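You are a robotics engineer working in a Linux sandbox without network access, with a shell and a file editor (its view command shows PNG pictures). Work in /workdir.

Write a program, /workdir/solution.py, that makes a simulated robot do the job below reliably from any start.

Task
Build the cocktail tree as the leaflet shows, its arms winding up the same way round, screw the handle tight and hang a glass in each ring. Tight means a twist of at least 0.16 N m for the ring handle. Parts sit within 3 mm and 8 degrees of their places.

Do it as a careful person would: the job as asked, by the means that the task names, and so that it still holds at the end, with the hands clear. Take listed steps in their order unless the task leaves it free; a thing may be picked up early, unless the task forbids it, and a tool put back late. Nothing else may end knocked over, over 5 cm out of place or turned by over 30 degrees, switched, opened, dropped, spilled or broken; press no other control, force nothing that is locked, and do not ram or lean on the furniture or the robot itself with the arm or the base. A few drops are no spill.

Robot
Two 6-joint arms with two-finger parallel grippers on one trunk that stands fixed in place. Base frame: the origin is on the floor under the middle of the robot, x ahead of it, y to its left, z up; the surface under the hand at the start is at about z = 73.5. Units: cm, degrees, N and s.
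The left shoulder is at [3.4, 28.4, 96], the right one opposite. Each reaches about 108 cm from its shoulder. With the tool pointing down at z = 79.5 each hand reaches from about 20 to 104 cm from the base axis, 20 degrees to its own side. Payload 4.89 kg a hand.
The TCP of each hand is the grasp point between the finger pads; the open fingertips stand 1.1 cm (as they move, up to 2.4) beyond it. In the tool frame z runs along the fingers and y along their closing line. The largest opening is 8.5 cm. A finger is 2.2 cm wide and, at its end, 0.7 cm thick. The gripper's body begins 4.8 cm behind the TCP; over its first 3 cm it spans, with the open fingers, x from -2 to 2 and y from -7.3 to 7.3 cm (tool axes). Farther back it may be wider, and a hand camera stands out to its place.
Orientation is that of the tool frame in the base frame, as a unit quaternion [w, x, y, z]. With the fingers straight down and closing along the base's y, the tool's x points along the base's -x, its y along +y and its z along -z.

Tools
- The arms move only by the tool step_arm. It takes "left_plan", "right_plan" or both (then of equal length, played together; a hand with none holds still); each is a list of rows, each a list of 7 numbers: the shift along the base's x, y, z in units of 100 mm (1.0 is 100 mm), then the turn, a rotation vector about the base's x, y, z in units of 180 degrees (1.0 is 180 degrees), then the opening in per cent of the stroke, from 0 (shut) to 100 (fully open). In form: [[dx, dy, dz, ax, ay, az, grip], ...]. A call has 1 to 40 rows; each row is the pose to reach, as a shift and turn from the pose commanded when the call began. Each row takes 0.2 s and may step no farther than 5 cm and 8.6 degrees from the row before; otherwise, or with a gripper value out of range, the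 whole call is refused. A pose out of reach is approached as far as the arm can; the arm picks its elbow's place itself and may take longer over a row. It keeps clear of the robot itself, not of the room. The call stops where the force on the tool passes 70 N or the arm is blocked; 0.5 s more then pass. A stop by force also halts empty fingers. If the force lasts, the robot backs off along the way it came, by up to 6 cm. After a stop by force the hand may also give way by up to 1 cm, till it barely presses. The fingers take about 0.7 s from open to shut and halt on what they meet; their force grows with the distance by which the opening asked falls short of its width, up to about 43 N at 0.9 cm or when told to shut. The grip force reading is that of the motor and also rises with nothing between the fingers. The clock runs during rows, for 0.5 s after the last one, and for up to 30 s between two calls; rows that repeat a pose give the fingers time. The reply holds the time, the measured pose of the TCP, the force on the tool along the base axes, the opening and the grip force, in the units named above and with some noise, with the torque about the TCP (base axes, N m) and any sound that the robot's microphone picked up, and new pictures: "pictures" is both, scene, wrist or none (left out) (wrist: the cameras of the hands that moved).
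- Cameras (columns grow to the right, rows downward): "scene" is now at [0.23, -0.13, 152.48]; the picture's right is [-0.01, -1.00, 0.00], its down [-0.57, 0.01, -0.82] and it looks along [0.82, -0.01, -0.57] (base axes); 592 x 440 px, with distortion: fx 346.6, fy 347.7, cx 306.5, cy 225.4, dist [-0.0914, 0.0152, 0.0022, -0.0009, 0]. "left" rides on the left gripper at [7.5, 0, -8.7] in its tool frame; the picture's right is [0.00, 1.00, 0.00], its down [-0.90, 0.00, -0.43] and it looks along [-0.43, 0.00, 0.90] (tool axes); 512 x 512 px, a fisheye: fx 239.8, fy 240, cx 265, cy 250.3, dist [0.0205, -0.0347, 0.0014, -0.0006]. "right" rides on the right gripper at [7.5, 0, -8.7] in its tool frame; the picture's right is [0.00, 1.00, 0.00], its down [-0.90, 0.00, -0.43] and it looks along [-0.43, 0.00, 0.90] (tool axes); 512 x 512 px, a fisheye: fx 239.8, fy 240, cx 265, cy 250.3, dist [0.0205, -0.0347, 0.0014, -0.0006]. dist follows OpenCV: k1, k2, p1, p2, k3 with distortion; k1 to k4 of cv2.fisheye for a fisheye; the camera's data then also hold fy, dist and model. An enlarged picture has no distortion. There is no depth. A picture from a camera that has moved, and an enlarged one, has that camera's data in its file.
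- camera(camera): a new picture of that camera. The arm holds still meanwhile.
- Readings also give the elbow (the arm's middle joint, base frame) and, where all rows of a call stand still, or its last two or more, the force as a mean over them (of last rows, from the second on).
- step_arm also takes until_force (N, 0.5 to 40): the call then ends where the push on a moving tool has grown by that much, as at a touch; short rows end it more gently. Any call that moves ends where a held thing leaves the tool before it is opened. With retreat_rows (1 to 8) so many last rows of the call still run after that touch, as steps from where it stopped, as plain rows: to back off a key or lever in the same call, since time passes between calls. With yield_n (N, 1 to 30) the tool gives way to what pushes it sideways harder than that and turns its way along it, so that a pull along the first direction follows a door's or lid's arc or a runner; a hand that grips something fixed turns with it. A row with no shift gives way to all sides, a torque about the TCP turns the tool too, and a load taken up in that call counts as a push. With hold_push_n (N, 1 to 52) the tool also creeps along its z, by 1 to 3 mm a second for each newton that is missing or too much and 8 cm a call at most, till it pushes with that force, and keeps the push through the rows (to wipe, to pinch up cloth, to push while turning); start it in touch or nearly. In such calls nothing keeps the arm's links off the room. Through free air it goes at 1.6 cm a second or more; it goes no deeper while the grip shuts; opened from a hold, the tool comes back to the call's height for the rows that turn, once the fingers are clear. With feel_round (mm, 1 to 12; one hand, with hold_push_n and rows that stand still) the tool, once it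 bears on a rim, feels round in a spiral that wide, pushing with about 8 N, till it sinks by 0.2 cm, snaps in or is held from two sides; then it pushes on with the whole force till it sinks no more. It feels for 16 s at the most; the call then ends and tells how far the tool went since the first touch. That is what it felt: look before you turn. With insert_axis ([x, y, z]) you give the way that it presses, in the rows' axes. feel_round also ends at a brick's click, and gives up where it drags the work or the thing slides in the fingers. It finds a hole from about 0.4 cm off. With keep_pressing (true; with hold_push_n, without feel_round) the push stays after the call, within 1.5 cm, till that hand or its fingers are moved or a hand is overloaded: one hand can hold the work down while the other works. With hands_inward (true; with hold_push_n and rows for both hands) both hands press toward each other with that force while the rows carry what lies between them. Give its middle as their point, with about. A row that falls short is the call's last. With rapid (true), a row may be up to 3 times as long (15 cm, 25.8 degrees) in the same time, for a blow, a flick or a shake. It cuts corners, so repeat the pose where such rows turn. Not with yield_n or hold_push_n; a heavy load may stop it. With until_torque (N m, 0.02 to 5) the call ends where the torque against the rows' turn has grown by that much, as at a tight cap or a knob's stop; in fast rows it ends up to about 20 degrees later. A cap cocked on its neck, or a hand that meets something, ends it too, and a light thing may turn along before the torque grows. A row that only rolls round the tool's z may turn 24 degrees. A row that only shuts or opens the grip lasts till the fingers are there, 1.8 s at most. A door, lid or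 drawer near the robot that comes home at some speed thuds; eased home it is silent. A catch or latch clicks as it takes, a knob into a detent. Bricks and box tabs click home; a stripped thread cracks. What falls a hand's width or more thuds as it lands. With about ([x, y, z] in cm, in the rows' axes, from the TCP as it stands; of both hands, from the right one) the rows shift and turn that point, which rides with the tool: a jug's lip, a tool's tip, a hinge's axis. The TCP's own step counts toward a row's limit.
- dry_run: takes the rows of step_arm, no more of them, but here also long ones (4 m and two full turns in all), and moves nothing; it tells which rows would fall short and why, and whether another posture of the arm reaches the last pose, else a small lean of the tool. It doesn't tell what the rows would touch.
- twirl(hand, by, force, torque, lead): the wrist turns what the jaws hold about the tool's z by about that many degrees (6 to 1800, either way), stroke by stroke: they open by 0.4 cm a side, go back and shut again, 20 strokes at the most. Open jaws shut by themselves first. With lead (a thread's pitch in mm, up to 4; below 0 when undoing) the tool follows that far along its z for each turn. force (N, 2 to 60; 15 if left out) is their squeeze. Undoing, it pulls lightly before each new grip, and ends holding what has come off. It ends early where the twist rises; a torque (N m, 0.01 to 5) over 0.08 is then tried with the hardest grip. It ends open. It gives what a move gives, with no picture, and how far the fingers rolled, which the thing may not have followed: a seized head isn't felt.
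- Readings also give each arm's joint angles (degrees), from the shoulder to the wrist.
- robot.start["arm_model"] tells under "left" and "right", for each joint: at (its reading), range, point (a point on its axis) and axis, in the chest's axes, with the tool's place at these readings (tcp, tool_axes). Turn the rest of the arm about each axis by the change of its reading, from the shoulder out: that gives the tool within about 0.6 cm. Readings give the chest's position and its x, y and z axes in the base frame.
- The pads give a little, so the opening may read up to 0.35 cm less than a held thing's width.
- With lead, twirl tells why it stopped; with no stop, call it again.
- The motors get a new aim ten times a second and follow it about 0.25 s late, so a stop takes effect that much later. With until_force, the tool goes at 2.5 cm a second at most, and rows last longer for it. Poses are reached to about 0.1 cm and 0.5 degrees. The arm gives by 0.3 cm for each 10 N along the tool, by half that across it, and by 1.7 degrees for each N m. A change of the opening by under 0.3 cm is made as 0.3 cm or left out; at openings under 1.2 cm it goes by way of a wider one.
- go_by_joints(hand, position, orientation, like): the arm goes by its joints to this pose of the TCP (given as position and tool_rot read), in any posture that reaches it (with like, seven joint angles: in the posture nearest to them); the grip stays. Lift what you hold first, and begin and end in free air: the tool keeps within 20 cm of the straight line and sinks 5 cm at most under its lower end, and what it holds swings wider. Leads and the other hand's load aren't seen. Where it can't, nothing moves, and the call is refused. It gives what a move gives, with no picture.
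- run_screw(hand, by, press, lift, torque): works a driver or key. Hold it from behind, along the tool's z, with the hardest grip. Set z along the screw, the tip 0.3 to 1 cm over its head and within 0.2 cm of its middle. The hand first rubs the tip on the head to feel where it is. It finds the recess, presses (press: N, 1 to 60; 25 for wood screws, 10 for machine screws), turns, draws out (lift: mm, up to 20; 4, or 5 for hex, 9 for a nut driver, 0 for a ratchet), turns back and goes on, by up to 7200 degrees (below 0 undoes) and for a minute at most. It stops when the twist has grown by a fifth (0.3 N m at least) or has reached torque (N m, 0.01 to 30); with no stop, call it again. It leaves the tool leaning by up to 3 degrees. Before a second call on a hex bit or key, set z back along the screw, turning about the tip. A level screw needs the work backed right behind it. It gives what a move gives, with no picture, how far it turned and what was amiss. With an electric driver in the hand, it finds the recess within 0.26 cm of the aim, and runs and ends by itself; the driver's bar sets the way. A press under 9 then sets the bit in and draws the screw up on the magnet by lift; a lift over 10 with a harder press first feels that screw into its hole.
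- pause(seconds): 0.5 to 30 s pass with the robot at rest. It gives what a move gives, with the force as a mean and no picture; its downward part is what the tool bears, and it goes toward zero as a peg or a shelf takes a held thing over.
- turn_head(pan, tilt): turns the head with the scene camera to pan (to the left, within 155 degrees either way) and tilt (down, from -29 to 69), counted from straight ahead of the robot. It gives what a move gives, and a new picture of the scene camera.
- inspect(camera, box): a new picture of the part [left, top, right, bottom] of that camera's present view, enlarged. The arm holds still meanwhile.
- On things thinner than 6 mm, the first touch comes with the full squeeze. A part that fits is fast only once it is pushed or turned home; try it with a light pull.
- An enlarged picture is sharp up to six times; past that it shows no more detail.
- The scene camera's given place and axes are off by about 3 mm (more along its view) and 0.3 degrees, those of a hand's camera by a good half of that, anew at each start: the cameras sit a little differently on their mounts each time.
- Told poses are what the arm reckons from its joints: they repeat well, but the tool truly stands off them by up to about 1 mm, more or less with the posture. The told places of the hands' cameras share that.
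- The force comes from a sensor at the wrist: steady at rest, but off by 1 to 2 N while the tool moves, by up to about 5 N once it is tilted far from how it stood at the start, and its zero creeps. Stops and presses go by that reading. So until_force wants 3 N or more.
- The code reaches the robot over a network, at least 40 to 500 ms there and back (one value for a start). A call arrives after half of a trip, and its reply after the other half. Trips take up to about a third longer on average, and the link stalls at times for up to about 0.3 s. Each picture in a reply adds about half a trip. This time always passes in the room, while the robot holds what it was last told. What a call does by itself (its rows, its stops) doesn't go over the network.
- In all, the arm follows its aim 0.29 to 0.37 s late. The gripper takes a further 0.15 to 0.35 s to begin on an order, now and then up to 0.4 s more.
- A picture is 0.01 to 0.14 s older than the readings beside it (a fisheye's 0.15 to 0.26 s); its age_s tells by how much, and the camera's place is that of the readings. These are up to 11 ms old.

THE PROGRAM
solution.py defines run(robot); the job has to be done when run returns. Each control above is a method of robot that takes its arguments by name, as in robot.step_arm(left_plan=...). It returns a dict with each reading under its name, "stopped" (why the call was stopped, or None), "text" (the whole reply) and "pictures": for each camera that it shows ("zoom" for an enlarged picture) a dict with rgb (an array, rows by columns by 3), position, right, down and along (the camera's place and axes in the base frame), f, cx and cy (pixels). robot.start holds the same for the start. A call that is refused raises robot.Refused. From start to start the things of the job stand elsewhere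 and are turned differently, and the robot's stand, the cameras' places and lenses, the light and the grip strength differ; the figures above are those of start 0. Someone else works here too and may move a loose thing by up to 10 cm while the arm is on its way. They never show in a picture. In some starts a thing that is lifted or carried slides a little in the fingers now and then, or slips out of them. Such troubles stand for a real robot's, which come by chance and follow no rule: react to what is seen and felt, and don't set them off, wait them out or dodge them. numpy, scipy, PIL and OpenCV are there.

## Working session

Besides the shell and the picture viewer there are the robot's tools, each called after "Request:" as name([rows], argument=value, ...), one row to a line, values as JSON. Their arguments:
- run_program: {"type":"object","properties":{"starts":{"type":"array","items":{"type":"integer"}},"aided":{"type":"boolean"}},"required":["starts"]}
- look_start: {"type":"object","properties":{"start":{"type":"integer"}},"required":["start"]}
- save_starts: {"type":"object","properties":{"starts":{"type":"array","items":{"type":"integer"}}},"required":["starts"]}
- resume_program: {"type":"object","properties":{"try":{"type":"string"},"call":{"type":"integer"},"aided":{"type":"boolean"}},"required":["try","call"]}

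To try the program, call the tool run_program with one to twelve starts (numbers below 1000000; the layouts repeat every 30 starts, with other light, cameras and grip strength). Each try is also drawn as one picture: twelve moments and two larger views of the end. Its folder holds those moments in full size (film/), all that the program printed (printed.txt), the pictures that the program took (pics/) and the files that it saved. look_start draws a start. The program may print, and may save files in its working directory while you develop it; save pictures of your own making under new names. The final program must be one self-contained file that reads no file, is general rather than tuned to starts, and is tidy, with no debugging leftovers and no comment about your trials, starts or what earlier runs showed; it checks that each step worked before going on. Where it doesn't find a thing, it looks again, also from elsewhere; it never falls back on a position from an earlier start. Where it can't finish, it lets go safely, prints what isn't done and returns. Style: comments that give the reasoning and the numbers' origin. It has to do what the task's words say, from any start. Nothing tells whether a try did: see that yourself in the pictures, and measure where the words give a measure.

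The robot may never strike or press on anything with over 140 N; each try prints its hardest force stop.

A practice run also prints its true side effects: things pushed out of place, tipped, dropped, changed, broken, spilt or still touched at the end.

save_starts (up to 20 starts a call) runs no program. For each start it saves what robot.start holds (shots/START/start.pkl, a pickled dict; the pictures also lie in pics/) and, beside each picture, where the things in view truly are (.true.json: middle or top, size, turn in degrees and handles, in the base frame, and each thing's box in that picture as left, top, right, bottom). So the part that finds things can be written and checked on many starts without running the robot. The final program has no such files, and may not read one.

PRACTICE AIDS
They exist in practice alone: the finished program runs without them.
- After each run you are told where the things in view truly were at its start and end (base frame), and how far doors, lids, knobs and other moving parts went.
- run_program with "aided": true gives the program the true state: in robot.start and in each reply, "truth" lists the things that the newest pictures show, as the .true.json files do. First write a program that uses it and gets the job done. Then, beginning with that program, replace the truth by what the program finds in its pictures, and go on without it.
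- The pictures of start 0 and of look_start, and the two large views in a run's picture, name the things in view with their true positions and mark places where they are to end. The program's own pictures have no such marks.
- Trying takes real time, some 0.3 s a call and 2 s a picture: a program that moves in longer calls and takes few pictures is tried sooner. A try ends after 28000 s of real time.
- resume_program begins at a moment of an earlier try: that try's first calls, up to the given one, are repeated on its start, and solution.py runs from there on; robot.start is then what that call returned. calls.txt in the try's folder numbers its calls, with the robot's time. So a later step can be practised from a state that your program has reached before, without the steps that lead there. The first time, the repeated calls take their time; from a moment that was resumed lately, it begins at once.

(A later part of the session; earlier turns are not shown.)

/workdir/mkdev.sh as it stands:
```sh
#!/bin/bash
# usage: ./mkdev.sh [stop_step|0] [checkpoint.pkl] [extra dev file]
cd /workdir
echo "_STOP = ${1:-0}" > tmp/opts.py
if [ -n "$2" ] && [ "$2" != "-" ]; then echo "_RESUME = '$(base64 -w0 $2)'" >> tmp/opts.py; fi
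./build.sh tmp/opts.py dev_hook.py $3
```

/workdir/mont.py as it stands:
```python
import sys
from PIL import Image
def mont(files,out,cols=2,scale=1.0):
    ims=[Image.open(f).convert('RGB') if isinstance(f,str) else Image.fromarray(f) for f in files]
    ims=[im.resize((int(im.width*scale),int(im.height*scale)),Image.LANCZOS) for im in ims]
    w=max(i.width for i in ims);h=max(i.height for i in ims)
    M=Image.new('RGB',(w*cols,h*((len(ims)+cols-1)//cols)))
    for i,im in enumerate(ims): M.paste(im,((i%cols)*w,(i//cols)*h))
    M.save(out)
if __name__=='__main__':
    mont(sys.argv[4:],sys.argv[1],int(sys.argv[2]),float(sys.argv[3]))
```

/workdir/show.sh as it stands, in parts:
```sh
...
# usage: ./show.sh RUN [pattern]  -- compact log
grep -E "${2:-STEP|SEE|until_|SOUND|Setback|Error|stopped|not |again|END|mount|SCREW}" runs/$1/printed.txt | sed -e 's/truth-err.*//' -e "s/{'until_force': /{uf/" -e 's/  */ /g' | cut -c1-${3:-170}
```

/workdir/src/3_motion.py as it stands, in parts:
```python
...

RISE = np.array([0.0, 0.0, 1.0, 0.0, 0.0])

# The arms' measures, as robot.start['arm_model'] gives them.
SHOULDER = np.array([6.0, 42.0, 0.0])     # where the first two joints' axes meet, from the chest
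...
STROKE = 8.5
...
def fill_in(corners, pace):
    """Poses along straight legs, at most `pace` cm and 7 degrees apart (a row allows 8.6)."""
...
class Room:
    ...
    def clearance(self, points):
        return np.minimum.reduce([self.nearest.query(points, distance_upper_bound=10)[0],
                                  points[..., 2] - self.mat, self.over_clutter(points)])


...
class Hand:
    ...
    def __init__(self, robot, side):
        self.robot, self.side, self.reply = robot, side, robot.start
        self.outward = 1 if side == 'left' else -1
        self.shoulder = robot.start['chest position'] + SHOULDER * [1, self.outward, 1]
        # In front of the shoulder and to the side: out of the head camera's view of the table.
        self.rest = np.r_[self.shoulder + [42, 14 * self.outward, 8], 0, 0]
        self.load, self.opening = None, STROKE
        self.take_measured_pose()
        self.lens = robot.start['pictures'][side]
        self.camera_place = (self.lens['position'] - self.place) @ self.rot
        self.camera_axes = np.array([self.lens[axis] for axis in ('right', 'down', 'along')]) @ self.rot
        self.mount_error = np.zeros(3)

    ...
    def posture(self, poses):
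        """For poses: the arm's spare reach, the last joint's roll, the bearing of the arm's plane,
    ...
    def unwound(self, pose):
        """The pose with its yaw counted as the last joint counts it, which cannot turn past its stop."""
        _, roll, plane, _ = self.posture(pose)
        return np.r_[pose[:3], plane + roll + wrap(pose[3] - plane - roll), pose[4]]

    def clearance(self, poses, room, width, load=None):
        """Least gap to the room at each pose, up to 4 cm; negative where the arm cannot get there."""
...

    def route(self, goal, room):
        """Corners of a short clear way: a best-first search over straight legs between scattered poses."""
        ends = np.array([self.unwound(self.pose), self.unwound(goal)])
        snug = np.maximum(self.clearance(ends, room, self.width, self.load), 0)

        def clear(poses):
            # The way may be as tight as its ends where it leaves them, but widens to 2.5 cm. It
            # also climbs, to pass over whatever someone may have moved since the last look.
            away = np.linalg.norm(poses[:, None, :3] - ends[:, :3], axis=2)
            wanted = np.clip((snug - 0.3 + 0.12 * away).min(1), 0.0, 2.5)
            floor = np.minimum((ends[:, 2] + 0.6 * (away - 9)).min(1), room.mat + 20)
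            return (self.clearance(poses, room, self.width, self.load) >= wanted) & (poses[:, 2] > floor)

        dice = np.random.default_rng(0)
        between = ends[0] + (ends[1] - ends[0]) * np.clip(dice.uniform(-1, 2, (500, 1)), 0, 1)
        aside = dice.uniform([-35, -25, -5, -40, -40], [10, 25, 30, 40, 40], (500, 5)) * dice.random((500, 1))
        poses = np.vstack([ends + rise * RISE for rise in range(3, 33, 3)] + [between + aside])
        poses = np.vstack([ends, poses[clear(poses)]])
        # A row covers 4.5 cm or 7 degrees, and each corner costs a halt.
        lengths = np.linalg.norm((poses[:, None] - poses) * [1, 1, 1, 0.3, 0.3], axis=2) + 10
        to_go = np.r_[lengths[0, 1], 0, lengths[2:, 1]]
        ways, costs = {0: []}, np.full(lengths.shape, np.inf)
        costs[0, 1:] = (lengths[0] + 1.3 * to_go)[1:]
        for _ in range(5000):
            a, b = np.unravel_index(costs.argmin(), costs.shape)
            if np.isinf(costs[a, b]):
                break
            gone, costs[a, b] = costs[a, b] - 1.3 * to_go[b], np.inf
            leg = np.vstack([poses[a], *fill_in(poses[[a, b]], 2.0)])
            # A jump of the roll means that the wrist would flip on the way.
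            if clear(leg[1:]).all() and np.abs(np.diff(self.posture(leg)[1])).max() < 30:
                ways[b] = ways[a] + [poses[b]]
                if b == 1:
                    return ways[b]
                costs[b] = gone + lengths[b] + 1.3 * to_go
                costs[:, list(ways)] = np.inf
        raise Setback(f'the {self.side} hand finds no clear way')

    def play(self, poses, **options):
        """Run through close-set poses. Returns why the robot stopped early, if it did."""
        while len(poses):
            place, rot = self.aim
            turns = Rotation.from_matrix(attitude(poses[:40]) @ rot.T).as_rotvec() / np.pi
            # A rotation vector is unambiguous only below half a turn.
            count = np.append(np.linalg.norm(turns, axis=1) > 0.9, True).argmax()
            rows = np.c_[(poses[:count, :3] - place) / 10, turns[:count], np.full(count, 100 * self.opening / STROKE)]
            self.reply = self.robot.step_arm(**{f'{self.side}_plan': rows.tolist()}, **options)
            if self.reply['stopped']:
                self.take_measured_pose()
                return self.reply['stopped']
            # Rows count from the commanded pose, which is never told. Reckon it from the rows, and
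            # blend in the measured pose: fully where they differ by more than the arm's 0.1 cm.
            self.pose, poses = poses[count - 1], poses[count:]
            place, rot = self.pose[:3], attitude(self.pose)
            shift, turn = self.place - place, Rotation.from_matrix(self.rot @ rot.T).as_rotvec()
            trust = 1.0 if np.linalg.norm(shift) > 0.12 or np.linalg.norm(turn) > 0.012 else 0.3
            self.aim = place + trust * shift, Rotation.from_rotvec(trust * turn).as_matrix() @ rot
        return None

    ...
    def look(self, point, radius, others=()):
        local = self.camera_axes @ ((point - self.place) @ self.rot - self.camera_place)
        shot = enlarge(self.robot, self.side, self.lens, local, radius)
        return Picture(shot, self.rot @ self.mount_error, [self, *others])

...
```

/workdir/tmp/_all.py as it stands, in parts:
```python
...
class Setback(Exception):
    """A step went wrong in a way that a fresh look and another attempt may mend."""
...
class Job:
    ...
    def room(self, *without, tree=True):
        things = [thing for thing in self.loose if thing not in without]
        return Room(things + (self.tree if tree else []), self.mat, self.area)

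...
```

```bash
cd /workdir && python3 - <<'EOF'
p='src/3_motion.py';s=open(p).read()
a=s.index('    def route(self, goal, room):');b=s.index('    def play(self, poses, **options):')
s=s[:a]+'''    def route(self, goal, room):
        """Corners of a clear way: ways grow from both ends until two meet, then corners are cut."""
        ends = np.array([self.unwound(self.pose), self.unwound(goal)])
        snug = np.maximum(self.clearance(ends, room, self.width, self.load), 0)

        def advance(a, b):
            """The farthest pose on the straight leg from a to b to which all is clear, and if that is b."""
            leg = np.vstack([a, *fill_in([a, b], 2.0)])
            # The way may be as tight as its ends where it leaves them, but widens to 2.5 cm. It
            # also climbs, to pass over whatever someone may have moved since the last look.
            away = np.linalg.norm(leg[1:, None, :3] - ends[:, :3], axis=2)
            wanted = np.clip((snug - 0.3 + 0.12 * away).min(1), 0.0, 2.5)
            floor = np.minimum((ends[:, 2] + 0.6 * (away - 9)).min(1), room.mat + 20)
            # A jump of the roll means that the wrist would flip on the way.
            clear = ((self.clearance(leg[1:], room, self.width, self.load) >= wanted) & (leg[1:, 2] > floor)
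                     & (np.abs(np.diff(self.posture(leg)[1])) < 30))
            return leg[np.append(~clear, True).argmax()], clear.all()

        def grow(ways, target):
            tips = np.array([way[-1] for way in ways])
            way = ways[np.linalg.norm((tips - target) * POSE_WEIGHTS, axis=1).argmin()]
            tip, arrived = advance(way[-1], target)
            ways.append(way + [tip])
            return arrived

        def straighten(way):
            poses, corners = np.vstack([way[0], *fill_in(way, 5.0)]), [0]
            while corners[-1] < len(poses) - 1:
                here = corners[-1]
                corners.append(next((k for k in range(len(poses) - 1, here, -1) if advance(poses[here], poses[k])[1]),
                                    here + 1))
            return list(poses[corners])

        dice, trees = np.random.default_rng(0), ([[ends[0]]], [[ends[1]]])
        for count in range(1500):
            between = ends[0] + (ends[1] - ends[0]) * np.clip(dice.uniform(-0.5, 1.5), 0, 1)
            aside = dice.uniform([-45, -35, -5, -60, -45], [10, 35, 35, 60, 45]) * dice.random() ** 0.5
            grow(trees[count % 2], between + aside)
            if grow(trees[1 - count % 2], trees[count % 2][-1][-1]):
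                return straighten(straighten(trees[1][-1] + trees[0][-1][::-1])[::-1])[1:]
        raise Setback(f'the {self.side} hand finds no clear way')

'''+s[b:]
s=s.replace("RISE = np.array([0.0, 0.0, 1.0, 0.0, 0.0])\n","RISE = np.array([0.0, 0.0, 1.0, 0.0, 0.0])\nPOSE_WEIGHTS = np.array([1, 1, 1, 0.3, 0.3])    # a degree swings the wrist by about 0.3 cm\n")
open(p,'w').write(s)
EOF
python3 tmp/t4.py; python3 t_plan.py
```

```text
24.95 ['glass', 'glass', 'glass', 'glass', 'glass']
[75.5  7.9 78.1] gap 1.86 right [ 91.4 -28.2  74.5] 15.0 take -48 give 12 2.3s
    [ 74.2 -30.1 106.  -52.2  21.5] [ 79.9 -28.5  98.8 -51.5  21.2] [ 91.4 -28.2  89.2 -48.   15. ]
    [ 84.7 -20.6  97.1 -43.2  32.3] [ 77.3   1.3 100.9 -11.   28.5] [75.4  7.9 96.8 12.  15. ] 2.5s
[83.6  2.  81.1] gap 1.99 right [ 91.3 -18.1  74.5] 15.0 take -48 give 48 1.2s
    [ 71.4 -28.8 105.9 -44.7  20.6] [ 91.2 -18.   89.2 -48.   15. ]
    [ 84.   -2.1 100.8  15.5  25.1] [83.5  2.  99.8 48.  15. ] 1.3s
[91.7  7.8 84.1] gap 0.87 right [ 81.7 -28.8  74.5] 45.0 take -66 give 78 0.4s
    [ 63.7 -31.8 105.2 -52.3  47.3] [ 70.5 -27.7 100.1 -63.2  48.2] [ 81.5 -28.2  89.2 -66.   45. ]
    [ 78.1 -14.4 104.8 -46.8  74.5] [ 91.5   7.2 102.7  78.   45. ] 0.6s
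[88.6 17.4 87.1] gap 1.82 left [ 81.7 -18.6  74.5] 30.0 take -60 give -90 0.2s
    [ 71.3  -7.   94.8 -55.7  34.4] [ 81.6 -18.4  89.3 -60.   30. ]
    [ 67.3  25.5 119.4 -92.1  10.8] [ 88.6  17.6 105.8 -90.   30. ] 0.5s
[78.6 17.4 90.1] gap 2.01 left [ 72.6 -23.2  74.5] 15.0 take -72 give -42 0.1s
    [ 61.7  -9.7  94.8 -61.   21.9] [ 72.6 -23.1  89.2 -72.   15. ]
    [ 72.2  12.5 109.2 -43.2  23.5] [ 75.4  15.  109.  -42.6  19.3] [ 78.6  17.5 108.8 -42.   15. ] 0.2s
[75.3  8.5 78.1] gap 1.86 right [ 91.4 -28.2  74.5] 15.0 take -48 give 6 2.2s
    [ 74.2 -30.1 106.  -52.2  21.5] [ 79.9 -28.5  98.8 -51.5  21.2] [ 91.4 -28.2  89.2 -48.   15. ]
    [ 84.7 -20.5  98.3 -46.6  35.2] [ 77.3   1.4 101.3 -17.   29.5] [75.3  8.5 96.8  6.  15. ] 2.5s
[83.   2.  81.1] gap 2.00 right [ 91.3 -18.1  74.5] 15.0 take -48 give 48 1.2s
    [ 71.4 -28.8 105.9 -44.7  20.6] [ 91.2 -18.   89.2 -48.   15. ]
    [ 83.6  -2.1 100.2  15.5  23.2] [82.9  2.  99.8 48.  15. ] 1.3s
[91.5  7.3 84.1] gap 1.08 right [ 72.6 -23.2  74.5] 45.0 take 24 give 78 0.4s
    [ 59.8 -29.3 100.6   8.4  45.3] [ 65.1 -24.2  94.9  14.2  47.4] [ 72.  -23.4  89.2  24.   45. ]
    [ 76.3  -5.4 106.2  63.8  57. ] [ 91.3   6.7 102.7  78.   45. ] 0.5s
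[89.1 17.  87.1] gap 1.69 left [ 81.7 -28.8  74.5] 45.0 take -60 give -96 0.2s
    [ 71.1 -15.1  94.8 -55.7  47.1] [ 81.4 -28.2  89.2 -60.   45. ]
    [ 71.4 -17.8  96.8 -62.9  59.6] [ 75.5  19.4 114.8 -96.8  34.6] [ 89.2  17.6 105.7 -96.   45. ] 0.5s
[79.1 17.8 90.1] gap 1.89 left [ 81.7 -18.6  74.5] 30.0 take -30 give -6 0.1s
    [ 69.4  -5.9  94.9 -27.3  34.1] [ 81.5 -18.5  89.3 -30.   30. ]
    [ 74.3   1.7 103.  -15.2  38.2] [ 71.8  13.6 110.4 -10.   41. ] [ 79.   17.8 108.8  -6.   30. ] 0.2s
(array([ 64.5, -35.2]), array([98.3, 52.5]))
long sleeve 3.00 right [90.3 -4.5 74.4] -52.0 az take -24 give -12 0.0s
    [ 63.1 -28.9 104.   63.8  -5.5] [ 89.2  -4.   86.7 156.  -52. ]
    [ 83.5   1.1  99.4 167.4 -47.9] [ 85.3  10.1 108.4 168.  -52. ]
    [ 73.9   2.   91.4 150.  -44.4] [ 65.  -18.8  99.3  98.6 -29. ] [ 48. -56. 104.   0.   0.] 0.1s
ring arm 1.65 left [81.8 22.5 74.4] -52.0 az take -42 give 66 0.1s
    [ 74.5  29.8  87.6 114.6 -37.2] [ 80.9  23.3  81.2 138.  -52. ]
    [ 73.1  22.1  91.4 106.2 -57.2] [ 51.4  42.9 127.3 -22.6 -78. ] [  84.3   12.1  104.  -114.   -52. ]
    [  76.4    4.9   97.2 -112.5  -56.3] [ 48.  56. 104.  -0.   0.] 0.3s
short spacer 1.42 right [75.8 -4.  74.4] -52.0 az take -12 give -6 0.1s
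    [ 56.8 -30.3 100.1  67.5  -7.8] [ 74.7  -3.8  80.2 168.  -52. ]
    [ 73.6  -2.9  85.6 171.  -46.9] [ 79.5  13.8 106.2 161.4 -39.7] [ 85.3  10.3 103.4 174.  -52. ]
    [ 54.2 -39.7 102.6  41.   -8.5] [ 48. -56. 104.   0.   0.] 0.1s
ring arm 1.79 left [87.8 37.5 74.4] -52.0 az take 96 give -84 0.1s
    [ 59.2  42.7  96.1 -33.9  -9.2] [ 87.9  36.3  81.2 -84.  -52. ]
    [ 77.3  32.8 100.4 -46.5 -40.2] [ 66.4  16.2 110.3  29.7 -26.6] [ 83.8   8.8 104.   96.  -52. ]
    [ 48.  56. 104.  -0.   0.] 0.2s
short spacer 3.00 right [ 75.8 -10.5  74.4] -34.0 az take -12 give 0 0.3s
    [ 58.9 -22.2  99.1  92.7 -18. ] [ 75.4 -10.4  80.4 168.  -34. ]
    [ 77.    1.   94.6 177.2 -32.2] [ 80.3  10.5 103.7 180.  -34. ]
    [ 48. -56. 104.   0.   0.] 0.1s
ring arm 2.01 left [90.8 22.5 74.4] -34.0 az take 18 give -90 0.2s
    [ 60.6  46.7 100.2 -56.6  -2.9] [  90.4   22.4   81.4 -162.   -34. ]
    [  85.7   25.5   88.1 -126.1  -35. ] [ 70.1  18.8 115.2 -14.9 -13. ] [ 83.6  13.8 104.2  90.  -34. ]
    [ 48.  56. 104.  -0.   0.] 0.3s
short spacer 1.33 left [82.8 -4.  74.4] -34.0 az take 6 give 18 0.2s
    [  60.6   13.5   94.1 -109.1  -14.4] [  72.    -2.6   86.6 -157.2  -27.7] [  82.4   -4.    80.4 -174.   -34. ]
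    [  76.1   -5.3   87.8 -162.8  -27.1] [  80.4    9.5  103.7 -162.   -34. ]
    [  78.5   10.    99.4 -155.6  -31.7] [ 48.  56. 104.  -0.   0.] 0.2s
ring arm 3.00 left [78.8 37.5 74.4] -20.0 az take 102 give 66 0.1s
    [ 64.5  40.4 100.5 -62.4 -12.5] [ 78.8  37.3  81.5 -78.  -20. ]
    [  80.4   11.7  104.7 -115.5  -16.9] [  82.3    7.7  104.3 -114.   -20. ]
    [  81.2    9.6  105.6 -120.3  -20. ] [ 48.  56. 104.  -0.   0.] 0.2s
short spacer 1.93 left [ 82.8 -10.5  74.4] -20.0 az take -54 give -42 0.1s
    [ 80.6  -3.   98.7 108.6 -20.3] [ 82.7 -10.3  80.5 126.  -20. ]
    [ 79.9 -11.1  82.1 130.3 -16.8] [ 77.3  -8.3  86.8 133.7 -13.5] [ 77.6   9.7 102.2 129.6 -13.2] [ 81.3  12.6 103.7 138.  -20. ]
    [ 48.  56. 104.  -0.   0.] 0.2s
ring arm 3.00 left [72.8 22.5 74.4] -20.0 az take -144 give -108 0.1s
    [ 73.   22.6  81.5  36.  -20. ]
    [ 79.9  16.7 101.7  61.  -16.1] [ 84.6  13.5 104.3  72.  -20. ]
    [ 60.1  41.4 104.3  23.9  -6.6] [ 48.  56. 104.  -0.   0.] 0.1s
top collar 1.84 right [ 90.3 -11.   74.4] -20.0 az take -54 give 54 0.1s
    [ 69.2 -26.2 104.5  50.2  -3.1] [ 88.4 -11.8  86.9 115.4 -17.4] [ 90.2 -10.8  80.2 126.  -20. ]
    [ 76.5  -8.4  94.3  15.2 -19.1] [  81.8    8.   103.7 -126.   -20. ]
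    [ 48. -56. 104.   0.   0.] 0.2s
```

```bash
cd /workdir && python3 - <<'EOF'
p='src/3_motion.py';s=open(p).read()
s=s.replace("aside = dice.uniform([-45, -35, -5, -60, -45], [10, 35, 35, 60, 45])","aside = dice.uniform([-45, -35, -5, -60, -25], [10, 35, 35, 60, 25])")
s=s.replace('''            grow(trees[count % 2], between + aside)
''','''            target = between + aside
            target[4] = np.clip(target[4], -55, 50)    # flatter than this, the wrist's joints may line up
            grow(trees[count % 2], target)
''')
s=s.replace("self.load, self.opening = None, STROKE","self.load, self.source, self.opening = None, None, STROKE")
open(p,'w').write(s)
EOF
python3 tmp/t4.py | grep -c . ; python3 t_plan.py | grep -c .; ./mkdev.sh 0 runs/014_start0/ck_249.pkl
```

```text
31
45
```

Request:
resume_program(try="014_start0", call=249)

```text
start 0: the program ran to its end; ended at 959 s after 140 calls; force stops 0; side effects: tree glass1 is still touched; picture: runs/020_start0/film.png
truly, at the start (base frame, cm): long sleeve middle [90.3, -4.5, 78.1], turned -90.0 degrees; ring arm middle [90.8, 27.2, 75.4], turned 90.0 degrees; cordial glass middle [90.8, -18.0, 79.4], turned -90.0 degrees; short spacer middle [82.8, -4.0, 74.9], turned -90.0 degrees; ring arm middle [81.8, 27.2, 75.4], turned 90.0 degrees; cordial glass middle [90.8, -28.0, 79.4], turned -90.0 degrees; short spacer middle [75.8, -4.0, 74.9], turned -90.0 degrees; ring arm middle [72.8, 27.2, 75.4], turned 90.0 degrees; cordial glass middle [81.3, -18.5, 79.4], turned -90.0 degrees; short spacer middle [75.8, -10.5, 74.9], turned -90.0 degrees; ring arm middle [87.8, 42.2, 75.4], turned 90.0 degrees; cordial glass middle [81.3, -28.5, 79.4], turned -90.0 degrees; short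 spacer middle [82.8, -10.5, 74.9], turned -90.0 degrees; ring arm middle [78.8, 42.2, 75.4], turned 90.0 degrees; cordial glass middle [72.3, -23.0, 79.4], turned -90.0 degrees; top collar middle [90.3, -11.0, 74.8], turned -90.0 degrees
truly, at the end (base frame, cm): long sleeve middle [83.4, 10.4, 80.8], turned -90.0 degrees; ring arm middle [81.3, 14.7, 97.5], turned 115.0 degrees; cordial glass middle [90.8, -18.0, 79.4], turned -90.0 degrees; short spacer middle [83.3, 10.4, 93.0], turned -89.0 degrees; ring arm middle [86.8, 13.7, 94.5], turned 43.0 degrees; cordial glass middle [75.7, 8.1, 91.6], turned -20.0 degrees; short spacer middle [83.3, 10.5, 87.0], turned -91.0 degrees; ring arm middle [78.7, 9.8, 85.6], turned -172.0 degrees; cordial glass middle [81.3, -18.5, 79.4], turned -90.0 degrees; short spacer middle [83.3, 10.4, 90.0], turned -85.0 degrees; ring arm middle [87.5, 8.2, 91.5], turned -29.0 degrees; cordial glass middle [81.3, -28.5, 79.4], turned -90.0 degrees; short spacer middle [83.3, 10.5, 96.0], turned -91.0 degrees; ring arm middle [82.6, 5.8, 88.5], turned -100.0 degrees; cordial glass middle [72.3, -23.0, 79.4], turned -90.0 degrees; top collar middle [83.3, 10.5, 98.9], turned 10.0 degrees
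 ] 0.0 truth-err 
setback: the ring is not where it was
  c375 r [ 90.33 -27.49  89.15 -48.    14.87] n23  e[-0.01  0.05  0.09] F[ 0.2 -0.2  1.2] T[ 0.08  0.08 -0.01] w5.21/16 
  c376 r [ 90.33 -27.49  84.05 -48.    14.87] n7 {'until_force': 4.0} e[ 0.05 -0.    0.56] F[ 1.4 -0.1  1.3] T[ 0.05  0.17 -0.03] w5.16/17 stopped in row 7 (right hand): FORCE;  on the row's line, as far along as the tool got
  c377 r [ 90.38 -27.49  84.61 -47.99  15.06] n2  e[0. 0. 0.] F[ 1.4 -0.2  0.7] T[ 0.08  0.2  -0.04] w7.61/0 
  c378 r [ 89.34 -26.32  91.01 -47.99  15.06] n3  e[-0.06 -0.01 -0.03] F[ 0.5 -0.9  0.8] T[0.16 0.08 0.  ] w7.61/0 
  c379 r [ 48. -56. 104.   0.   0.] n16  e[-0.09  0.04 -0.07] F[ 1.2 -0.3  0.9] T[0.05 0.19 0.  ] w7.61/0 
  c380 STOCK 0.7s gla(81.7,-18.6|0.57) gla(91.2,-18.0|0.57) gla(91.0,-27.8|0.57) gla(72.6,-23.2|0.56) gla(81.8,-28.8|0.54)
  c381 r [ 90.95 -27.78  89.21 -54.    15.  ] n19  e[ 0.05 -0.04  0.14] F[0.8 0.3 1. ] T[ 0.01  0.14 -0.03] w7.61/0 
  c382 SEE glass [ 90.4  -27.51  74.49] yaw -0.0 tilt 0.0 score 0.67 moved [-0.58  0.32 -0.  ] -0.0 truth-err 
  c383 r [ 90.37 -27.46  87.21 -54.    15.  ] n1  e[ 0.02  0.05 -0.02] F[ 1.  -1.   0.5] T[0.17 0.15 0.  ] w7.61/0 
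  c384 r [ 90.37 -27.46  84.61 -54.    15.  ] n4 {'until_force': 4.0} e[ 0.03  0.03 -0.05] F[ 0.8 -0.7  1.2] T[0.14 0.14 0.01] w7.61/0 
  c385 r [ 90.37 -27.46  84.61 -54.    15.  ] n2  e[ 0.03  0.02 -0.04] F[ 1.3 -0.3  0.8] T[ 0.05  0.2  -0.02] w5.23/16 
  c386 r [ 90.37 -27.46  89.21 -54.    15.  ] n2  e[-0.02 -0.06 -0.03] F[ 1.3 -0.4 -0.1] T[ 0.07  0.2  -0.04] w5.23/17 
  c387 r [75.54  7.98 96.72 12.   14.59] n24  e[ 0.    0.   -0.08] F[ 0.7 -0.2 -0.4] T[0.06 0.09 0.  ] w5.23/16 
  c388 SEE glass [75.77  8.04 86.62] yaw 66.4 tilt 0.6 score 0.75 moved [0.2  0.02 0.06] -0.0 truth-err 
  c389 SEE ring [75.18  8.9  84.64] yaw -162.3 tilt 0.0 score 0.21 moved [-0.41  0.92  0.  ] 0.0 truth-err 
setback: the ring is not where it was
Traceback (most recent call last):
  File "solution.py", line 1425, in run
    try: _run(_Proxy(robot))
         ~~~~^^^^^^^^^^^^^^^
  File "solution.py", line 1322, in run
    Job(robot).build()
    ~~~~~~~~~~~~~~~~^^
  File "solution.py", line 1318, in build
    self.attempt(self.hang_glass, arm)
    ~~~~~~~~~~~~^^^^^^^^^^^^^^^^^^^^^^
  File "solution.py", line 1405, in _attempt2
    r = _attempt(self, step, *a)
  File "solution.py", line 1305, in attempt
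    raise Setback('giving up')
<run_path>.Setback: giving up
END calls 389 clock 958 real 1129
```

```bash
cd /workdir && sed -e 's/truth-err.*//' -e 's/  */ /g' runs/020_start0/printed.txt | grep -v "n2 e\|n1 e" | cut -c1-150 | head -75; python3 mont.py tmp/m.png 4 0.6 $(ls runs/020_start0/ov_*.jpg | sed -n '2,9p')
```

```text
STEP 16 start_handle [call 249, clock 0, real 113]
 c252 STOCK 3.1s han(69.6,43.8|0.66) gla(91.2,-18.0|0.57) gla(81.7,-18.6|0.57) gla(72.6,-23.2|0.56) gla(91.3,-28.2|0.56) gla(81.7,-28.8|0.54)
 c253 l [69.6 43.81 85.76 91.59 0. ] n16 e[ 0.01 -0.08 -0.01] F[ 0.4 -0.6 -0.2] T[ 0.05 0.03 -0.03] w4.85/0 
 c254 SEE ring handle [69.88 43.5 74.49] yaw 90.1 tilt 0.0 score 0.81 moved [ 0.28 -0.3 0. ] -1.5 
 c256 l [69.88 43.5 77.41 90.08 0. ] n8 {'until_force': 4.0} e[-0.02 -0.08 -0. ] F[ 0.2 -0.4 0.3] T[0.02 0. 0. ] w4.85/0 
 c258 l [69.88 43.5 85.76 90.08 0. ] n4 e[-0.02 0.03 -0.06] F[ 0.7 0. -1.4] T[-0.02 0.07 -0.03] w2.59/42 
 c259 l [ 81.14 12.1 104. 147.12 -0. ] n20 e[-0.01 -0.1 0.05] F[ 0.1 -0.6 -0.9] T[ 0.06 -0.01 0.01] w2.59/43 
 c260 SEE ring handle [ 81.3 12.02 101.04] yaw 147.5 tilt 0.2 score 0.77 moved [ 0.17 0.04 -0.1 ] 0.5 
 c261 SEE post [83.63 10.57 74.49] yaw -162.3 tilt 0.0 score 0.72 moved [ 0.05 0.05 -0. ] 0.0 
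 c262 l [ 83.47 10.54 104.12 147.12 0. ] n4 e[-0.03 -0.03 -0.04] F[ 0.4 -0.7 -0.9] T[0.08 0.04 0. ] w2.59/42 
 c263 l [ 83.47 10.54 101.97 147.12 0. ] n3 {'until_force': 5} e[ 0.02 -0.07 1.57] F[-0.4 -0.2 0.1] T[-0.01 -0.07 -0.03] w2.59/43 stopped in row 3 (le
 c265 SCREW -135 -> [ 83.66 10.56 103.27 12.05 0.01] F[-1.8 -3. -0.2] T[-0.09 0.09 0. ] 
 c266 SCREW -135 -> [ 83.67 10.43 103.28 -122.77 0.21] F[-2.7 -0.6 -1.3] T[ 0.05 0.12 -0.01] 
 c269 l [ 83.47 10.54 104.12 147.12 0. ] n42 e[-0.04 0.03 -0.06] F[ 0.4 -0.3 -0.7] T[0.02 0.04 0. ] w2.59/43 
 c270 l [ 81.03 12.11 104.12 147.12 0. ] n5 e[-0.03 0.09 -0.01] F[ 0.3 -0.7 -0.7] T[0.08 0.02 0.02] w2.59/43 
 c271 SEE ring handle [ 81.15 12.18 101.13] yaw 147.7 tilt 0.5 score 0.82 moved [-0.01 -0.04 0.05] 0.0 
 c272 SEE post [83.69 10.56 74.49] yaw -162.3 tilt 0.0 score 0.65 moved [ 0.06 -0.01 -0. ] 0.0 
 c273 l [ 83.58 10.58 104.1 147.12 0. ] n4 e[-0.06 -0.01 -0.07] F[ 0. 0. -0.9] T[-0.02 -0.04 0. ] w2.59/43 
 c274 l [ 83.58 10.58 101.95 147.12 0. ] n3 {'until_force': 5} e[-0.05 -0.08 1. ] F[ 0.2 -1.2 1.2] T[-0.06 0.01 0.01] w2.59/43 stopped in row 3 (left 
 c276 SCREW -135 -> [ 83.73 10.58 102.92 12.4 -0.25] F[-2.2 -2.7 1.3] T[-0.07 0.05 0.03] 
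 c277 SCREW -135 -> [ 83.65 10.46 102.88 -122.51 0.04] F[-3.2 1. 0.9] T[0.01 0.01 0.02] 
STEP 17 tighten_handle [call 279, clock 638, real 325]
 c281 l [ 83.69 10.56 102.8 57.49 0. ] n26 e[ 0.01 -0.01 0.02] F[ 0. -0.2 -0.2] T[ 0.01 -0.04 -0.01] w6.79/0 
 c283 SCREW -180 -> [ 83.63 10.6 102.78 -122.36 0. ] F[-2.6 0.3 0.6] T[0.04 0. 0.04] 
 c286 l [ 83.69 10.56 102.74 57.64 0. ] n26 e[-0.02 -0.01 0.01] F[ 0.7 -0.1 -0.3] T[ 0. 0.09 -0.01] w6.84/0 
 c288 SCREW -180 -> [ 83.68 10.67 102.64 -122.51 -0.11] F[-1.8 1.2 0. ] T[ 0.01 -0.07 0. ] 
 c291 l [ 83.69 10.56 102.68 57.49 0. ] n26 e[-0. 0.02 -0.08] F[ 0.2 -0.2 0. ] T[0.01 0. 0.01] w6.84/0 
 c293 SCREW -180 -> [ 83.73 10.66 102.61 -122.2 -0.01] F[-0.9 2.5 0.1] T[ 0. -0.01 0.03] 
 c296 l [ 83.69 10.56 102.64 57.8 0. ] n26 e[-0.04 -0.03 -0.04] F[ 0.5 -0.5 0.4] T[0.05 0.04 0.02] w6.84/0 
 c298 SCREW -180 -> [ 83.71 10.69 102.54 -122.1 -0.26] F[1.3 2.7 0.3] T[ 0.08 -0.06 0.04] 
 c301 l [ 83.69 10.56 102.58 57.9 0. ] n26 e[ 0.02 -0. -0.02] F[ 0.6 -0.5 0.2] T[0.05 0.04 0. ] w6.77/0 
 c303 SCREW -180 -> [ 83.74 10.73 102.49 -122.1 -0.31] F[2.4 2. 0.4] T[0.02 0.14 0.04] 
 c306 l [ 83.69 10.56 102.51 57.9 0. ] n26 e[-0.01 -0.03 -0.02] F[ 0.7 -0.5 0.5] T[ 0.05 0.06 -0.01] w6.77/0 
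 c308 SCREW -180 -> [ 83.76 10.63 102.46 -122.1 -0.4 ] F[2.2 2.9 0.6] T[0.08 0.04 0.03] 
 c311 l [ 83.69 10.56 102.49 57.9 0. ] n26 e[-0.03 -0. 0. ] F[ 0.9 -0.2 0.3] T[0.01 0.09 0. ] w6.84/0 
 c313 SCREW -180 -> [ 83.81 10.63 102.44 -122. -0.21] F[ 4.3 1.1 -0.1] T[0.13 0.13 0.04] 
 c316 l [ 83.69 10.56 102.43 58. 0. ] n26 e[0.01 0.01 0.03] F[ 0.9 -0.2 0.1] T[ 0.02 0.11 -0.01] w6.79/0 
 c318 SCREW -180 -> [ 83.79 10.54 102.44 -121.85 -0.26] F[4.1 1.4 0. ] T[ 0.05 -0.17 0.04] 
 c321 l [ 83.69 10.56 102.39 58.15 0. ] n26 e[ 0.01 -0. -0.04] F[ 1.1 -0.4 0.1] T[ 0.03 0.11 -0.02] w6.84/0 
 c323 SCREW -180 -> [ 83.72 10.63 102.31 -121.85 -0.1 ] F[ 4.3 -0.5 0.3] T[0.03 0.15 0.11] 
 c326 l [ 83.69 10.56 102.35 58.15 0. ] n26 e[ 0.04 -0.04 -0.03] F[ 1.1 -0.1 0.3] T[0. 0.12 0. ] w6.79/0 
 c328 SCREW -180 -> [ 83.64 10.54 102.31 16.55 -0.23] F[-2.5 0.9 0.7] T[ 0.01 0.07 -0.18] stopped in row 10 (left hand): the torque grew by the amount
 c332 SCREW -40 -> [ 83.68 10.51 102.36 7.8 0.11] F[0.6 0. 0.6] T[ 0. 0.03 -0.01] stopped in row 6 (left hand): the torque grew by the amount asked; t
 c334 l [ 48. 56. 104. -0. 0.] n17 e[-0.03 0. -0.03] F[ 0.2 -0.5 0.1] T[ 0.06 -0.02 0.01] w6.77/0 
STEP 18 hang_glass ring arm [call 334, clock 824, real 919]
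 c335 STOCK 0.5s gla(91.3,-18.1|0.56) gla(81.7,-18.6|0.56) gla(72.6,-23.1|0.56) gla(91.4,-28.2|0.55) gla(81.7,-28.8|0.55)
 c336 r [ 91.36 -28.17 89.21 -48. 15. ] n23 e[-0.03 0.07 0.02] F[-0.2 0.1 0.7] T[ 0.02 -0.02 0. ] w7.68/0 
 c337 SEE glass [ 90.84 -27.93 74.49] yaw -0.0 tilt 0.0 score 0.75 moved [-0.56 0.29 -0. ] -0.0 
 c339 r [ 90.8 -27.88 84.61 -48. 15. ] n4 {'until_force': 4.0} e[ 0.06 -0.02 -0.01] F[ 0.9 -0.3 0.1] T[ 0.04 0.14 -0.01] w7.68/0 
 c342 r [75.59 7.99 96.76 12. 15.07] n26 e[-0.01 -0.01 -0.07] F[ 1. -1.2 -1.2] T[0.18 0.12 0.02] w5.28/17 
 c343 SEE glass [75.88 8.02 86.64] yaw 59.7 tilt 0.9 score 0.72 moved [0.26 0.02 0.07] 0.0 
 c344 SEE ring [75.29 8.91 84.64] yaw -162.3 tilt 0.0 score 0.20 moved [-0.3 0.92 0. ] 0.0 
setback: the ring is not where it was
 c345 r [ 90.66 -27.79 89.15 -48. 15.07] n28 e[0.02 0.01 0.03] F[ 0.1 -0.5 0.8] T[0.12 0.06 0. ] w5.28/17 
 c346 r [ 90.66 -27.79 84.05 -48. 15.07] n7 {'until_force': 4.0} e[ 0.01 -0.02 0.53] F[ 1.5 -1.3 1.4] T[ 0.17 0.18 -0.01] w5.28/16 stopped in row 7 (r
 c348 r [ 89.64 -26.64 90.98 -48.09 15.14] n3 e[ 0.01 0.03 -0.07] F[ 1. -0.9 -0.3] T[ 0.12 0.12 -0.03] w7.61/0 
 c349 r [ 48. -56. 104. 0. 0.] n16 e[-0.07 0.03 -0.01] F[ 0.6 -0.2 -0.5] T[0.04 0.12 0. ] w7.61/0 
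 c350 STOCK 1.3s gla(81.7,-18.6|0.57) gla(72.6,-23.1|0.56) gla(91.3,-18.1|0.56) gla(91.2,-28.1|0.56) gla(81.8,-28.8|0.55)
 c351 r [ 91.16 -28. 89.21 -48. 15. ] n17 e[-0.04 0. 0.04] F[ 0.3 -0.4 0.7] T[0.07 0.07 0.01] w7.61/0 
 c352 SEE glass [ 90.66 -27.77 74.49] yaw -0.0 tilt 0.0 score 0.77 moved [-0.54 0.28 -0. ] -0.0 
 c354 r [ 90.62 -27.73 84.61 -48. 15. ] n4 {'until_force': 4.0} e[-0.04 0.06 0.05] F[ 0. -0.6 1.3] T[0.14 0.04 0.02] w7.61/0 
 c357 r [75.56 7.98 96.8 12. 15. ] n26 e[-0.03 -0. 0.02] F[ 1. -1.2 0.2] T[0.17 0.13 0.03] w5.23/17 
 c358 SEE glass [75.94 8.08 86.73] yaw 59.9 tilt 0.7 score 0.51 moved [0.34 0.08 0.07] -0.0 
 c359 SEE ring [75.28 8.91 84.64] yaw -162.3 tilt 0.0 score 0.18 moved [-0.31 0.92 -0. ] -0.0 
setback: the ring is not where it was
 c360 r [ 90.42 -27.5 89.18 -48. 15. ] n24 e[0.02 0.01 0.03] F[-0.2 0. -0.1] T[ 0.02 -0.01 -0.01] w5.23/17 
 c361 r [ 90.42 -27.5 84.08 -48. 15. ] n7 {'until_force': 4.0} e[ 0.07 -0. 0.56] F[ 0.3 -0.2 1.7] T[ 0.05 0.08 -0.02] w5.23/17 stopped in row 7 (right
 c363 r [ 89.42 -26.33 91.03 -47.75 15.08] n3 e[-0.07 -0.01 -0.06] F[ 1.2 -1. 0.5] T[ 0.15 0.2 -0.03] w7.56/0 
 c364 r [ 48. -56. 104. 0. 0.] n16 e[-0.06 0. -0.01] F[ 1. -0.6 -0.1] T[ 0.09 0.15 -0.01] w7.56/0 
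 c365 STOCK 1.0s gla(81.7,-18.6|0.57) gla(91.1,-27.9|0.57) gla(91.3,-18.1|0.56) gla(72.6,-23.2|0.56) gla(81.8,-28.8|0.54)
 c366 r [ 91.03 -27.81 89.21 -48. 15. ] n17 e[-0.04 -0.03 0.03] F[ 0.5 -0.2 0.9] T[ 0.05 0.09 -0.01] w7.61/0 
 c367 SEE glass [ 90.57 -27.57 74.49] yaw -0.0 tilt 0.0 score 0.79 moved [-0.51 0.28 -0. ] -0.0 
 c369 r [ 90.52 -27.53 84.61 -48. 15. ] n4 {'until_force': 4.0} e[-0.02 -0.03 -0.04] F[ 1.6 -0.9 0.9] T[ 0.16 0.25 -0.03] w7.56/0 
 c372 r [75.53 7.97 96.74 12. 14.87] n25 e[ 0.07 -0. -0.03] F[ 0.8 -0.8 -0.1] T[0.11 0.11 0.01] w5.21/16 
 c373 SEE glass [75.87 8.06 86.65] yaw 60.5 tilt 0.8 score 0.70 moved [0.18 0.09 0.04] -0.0 
```

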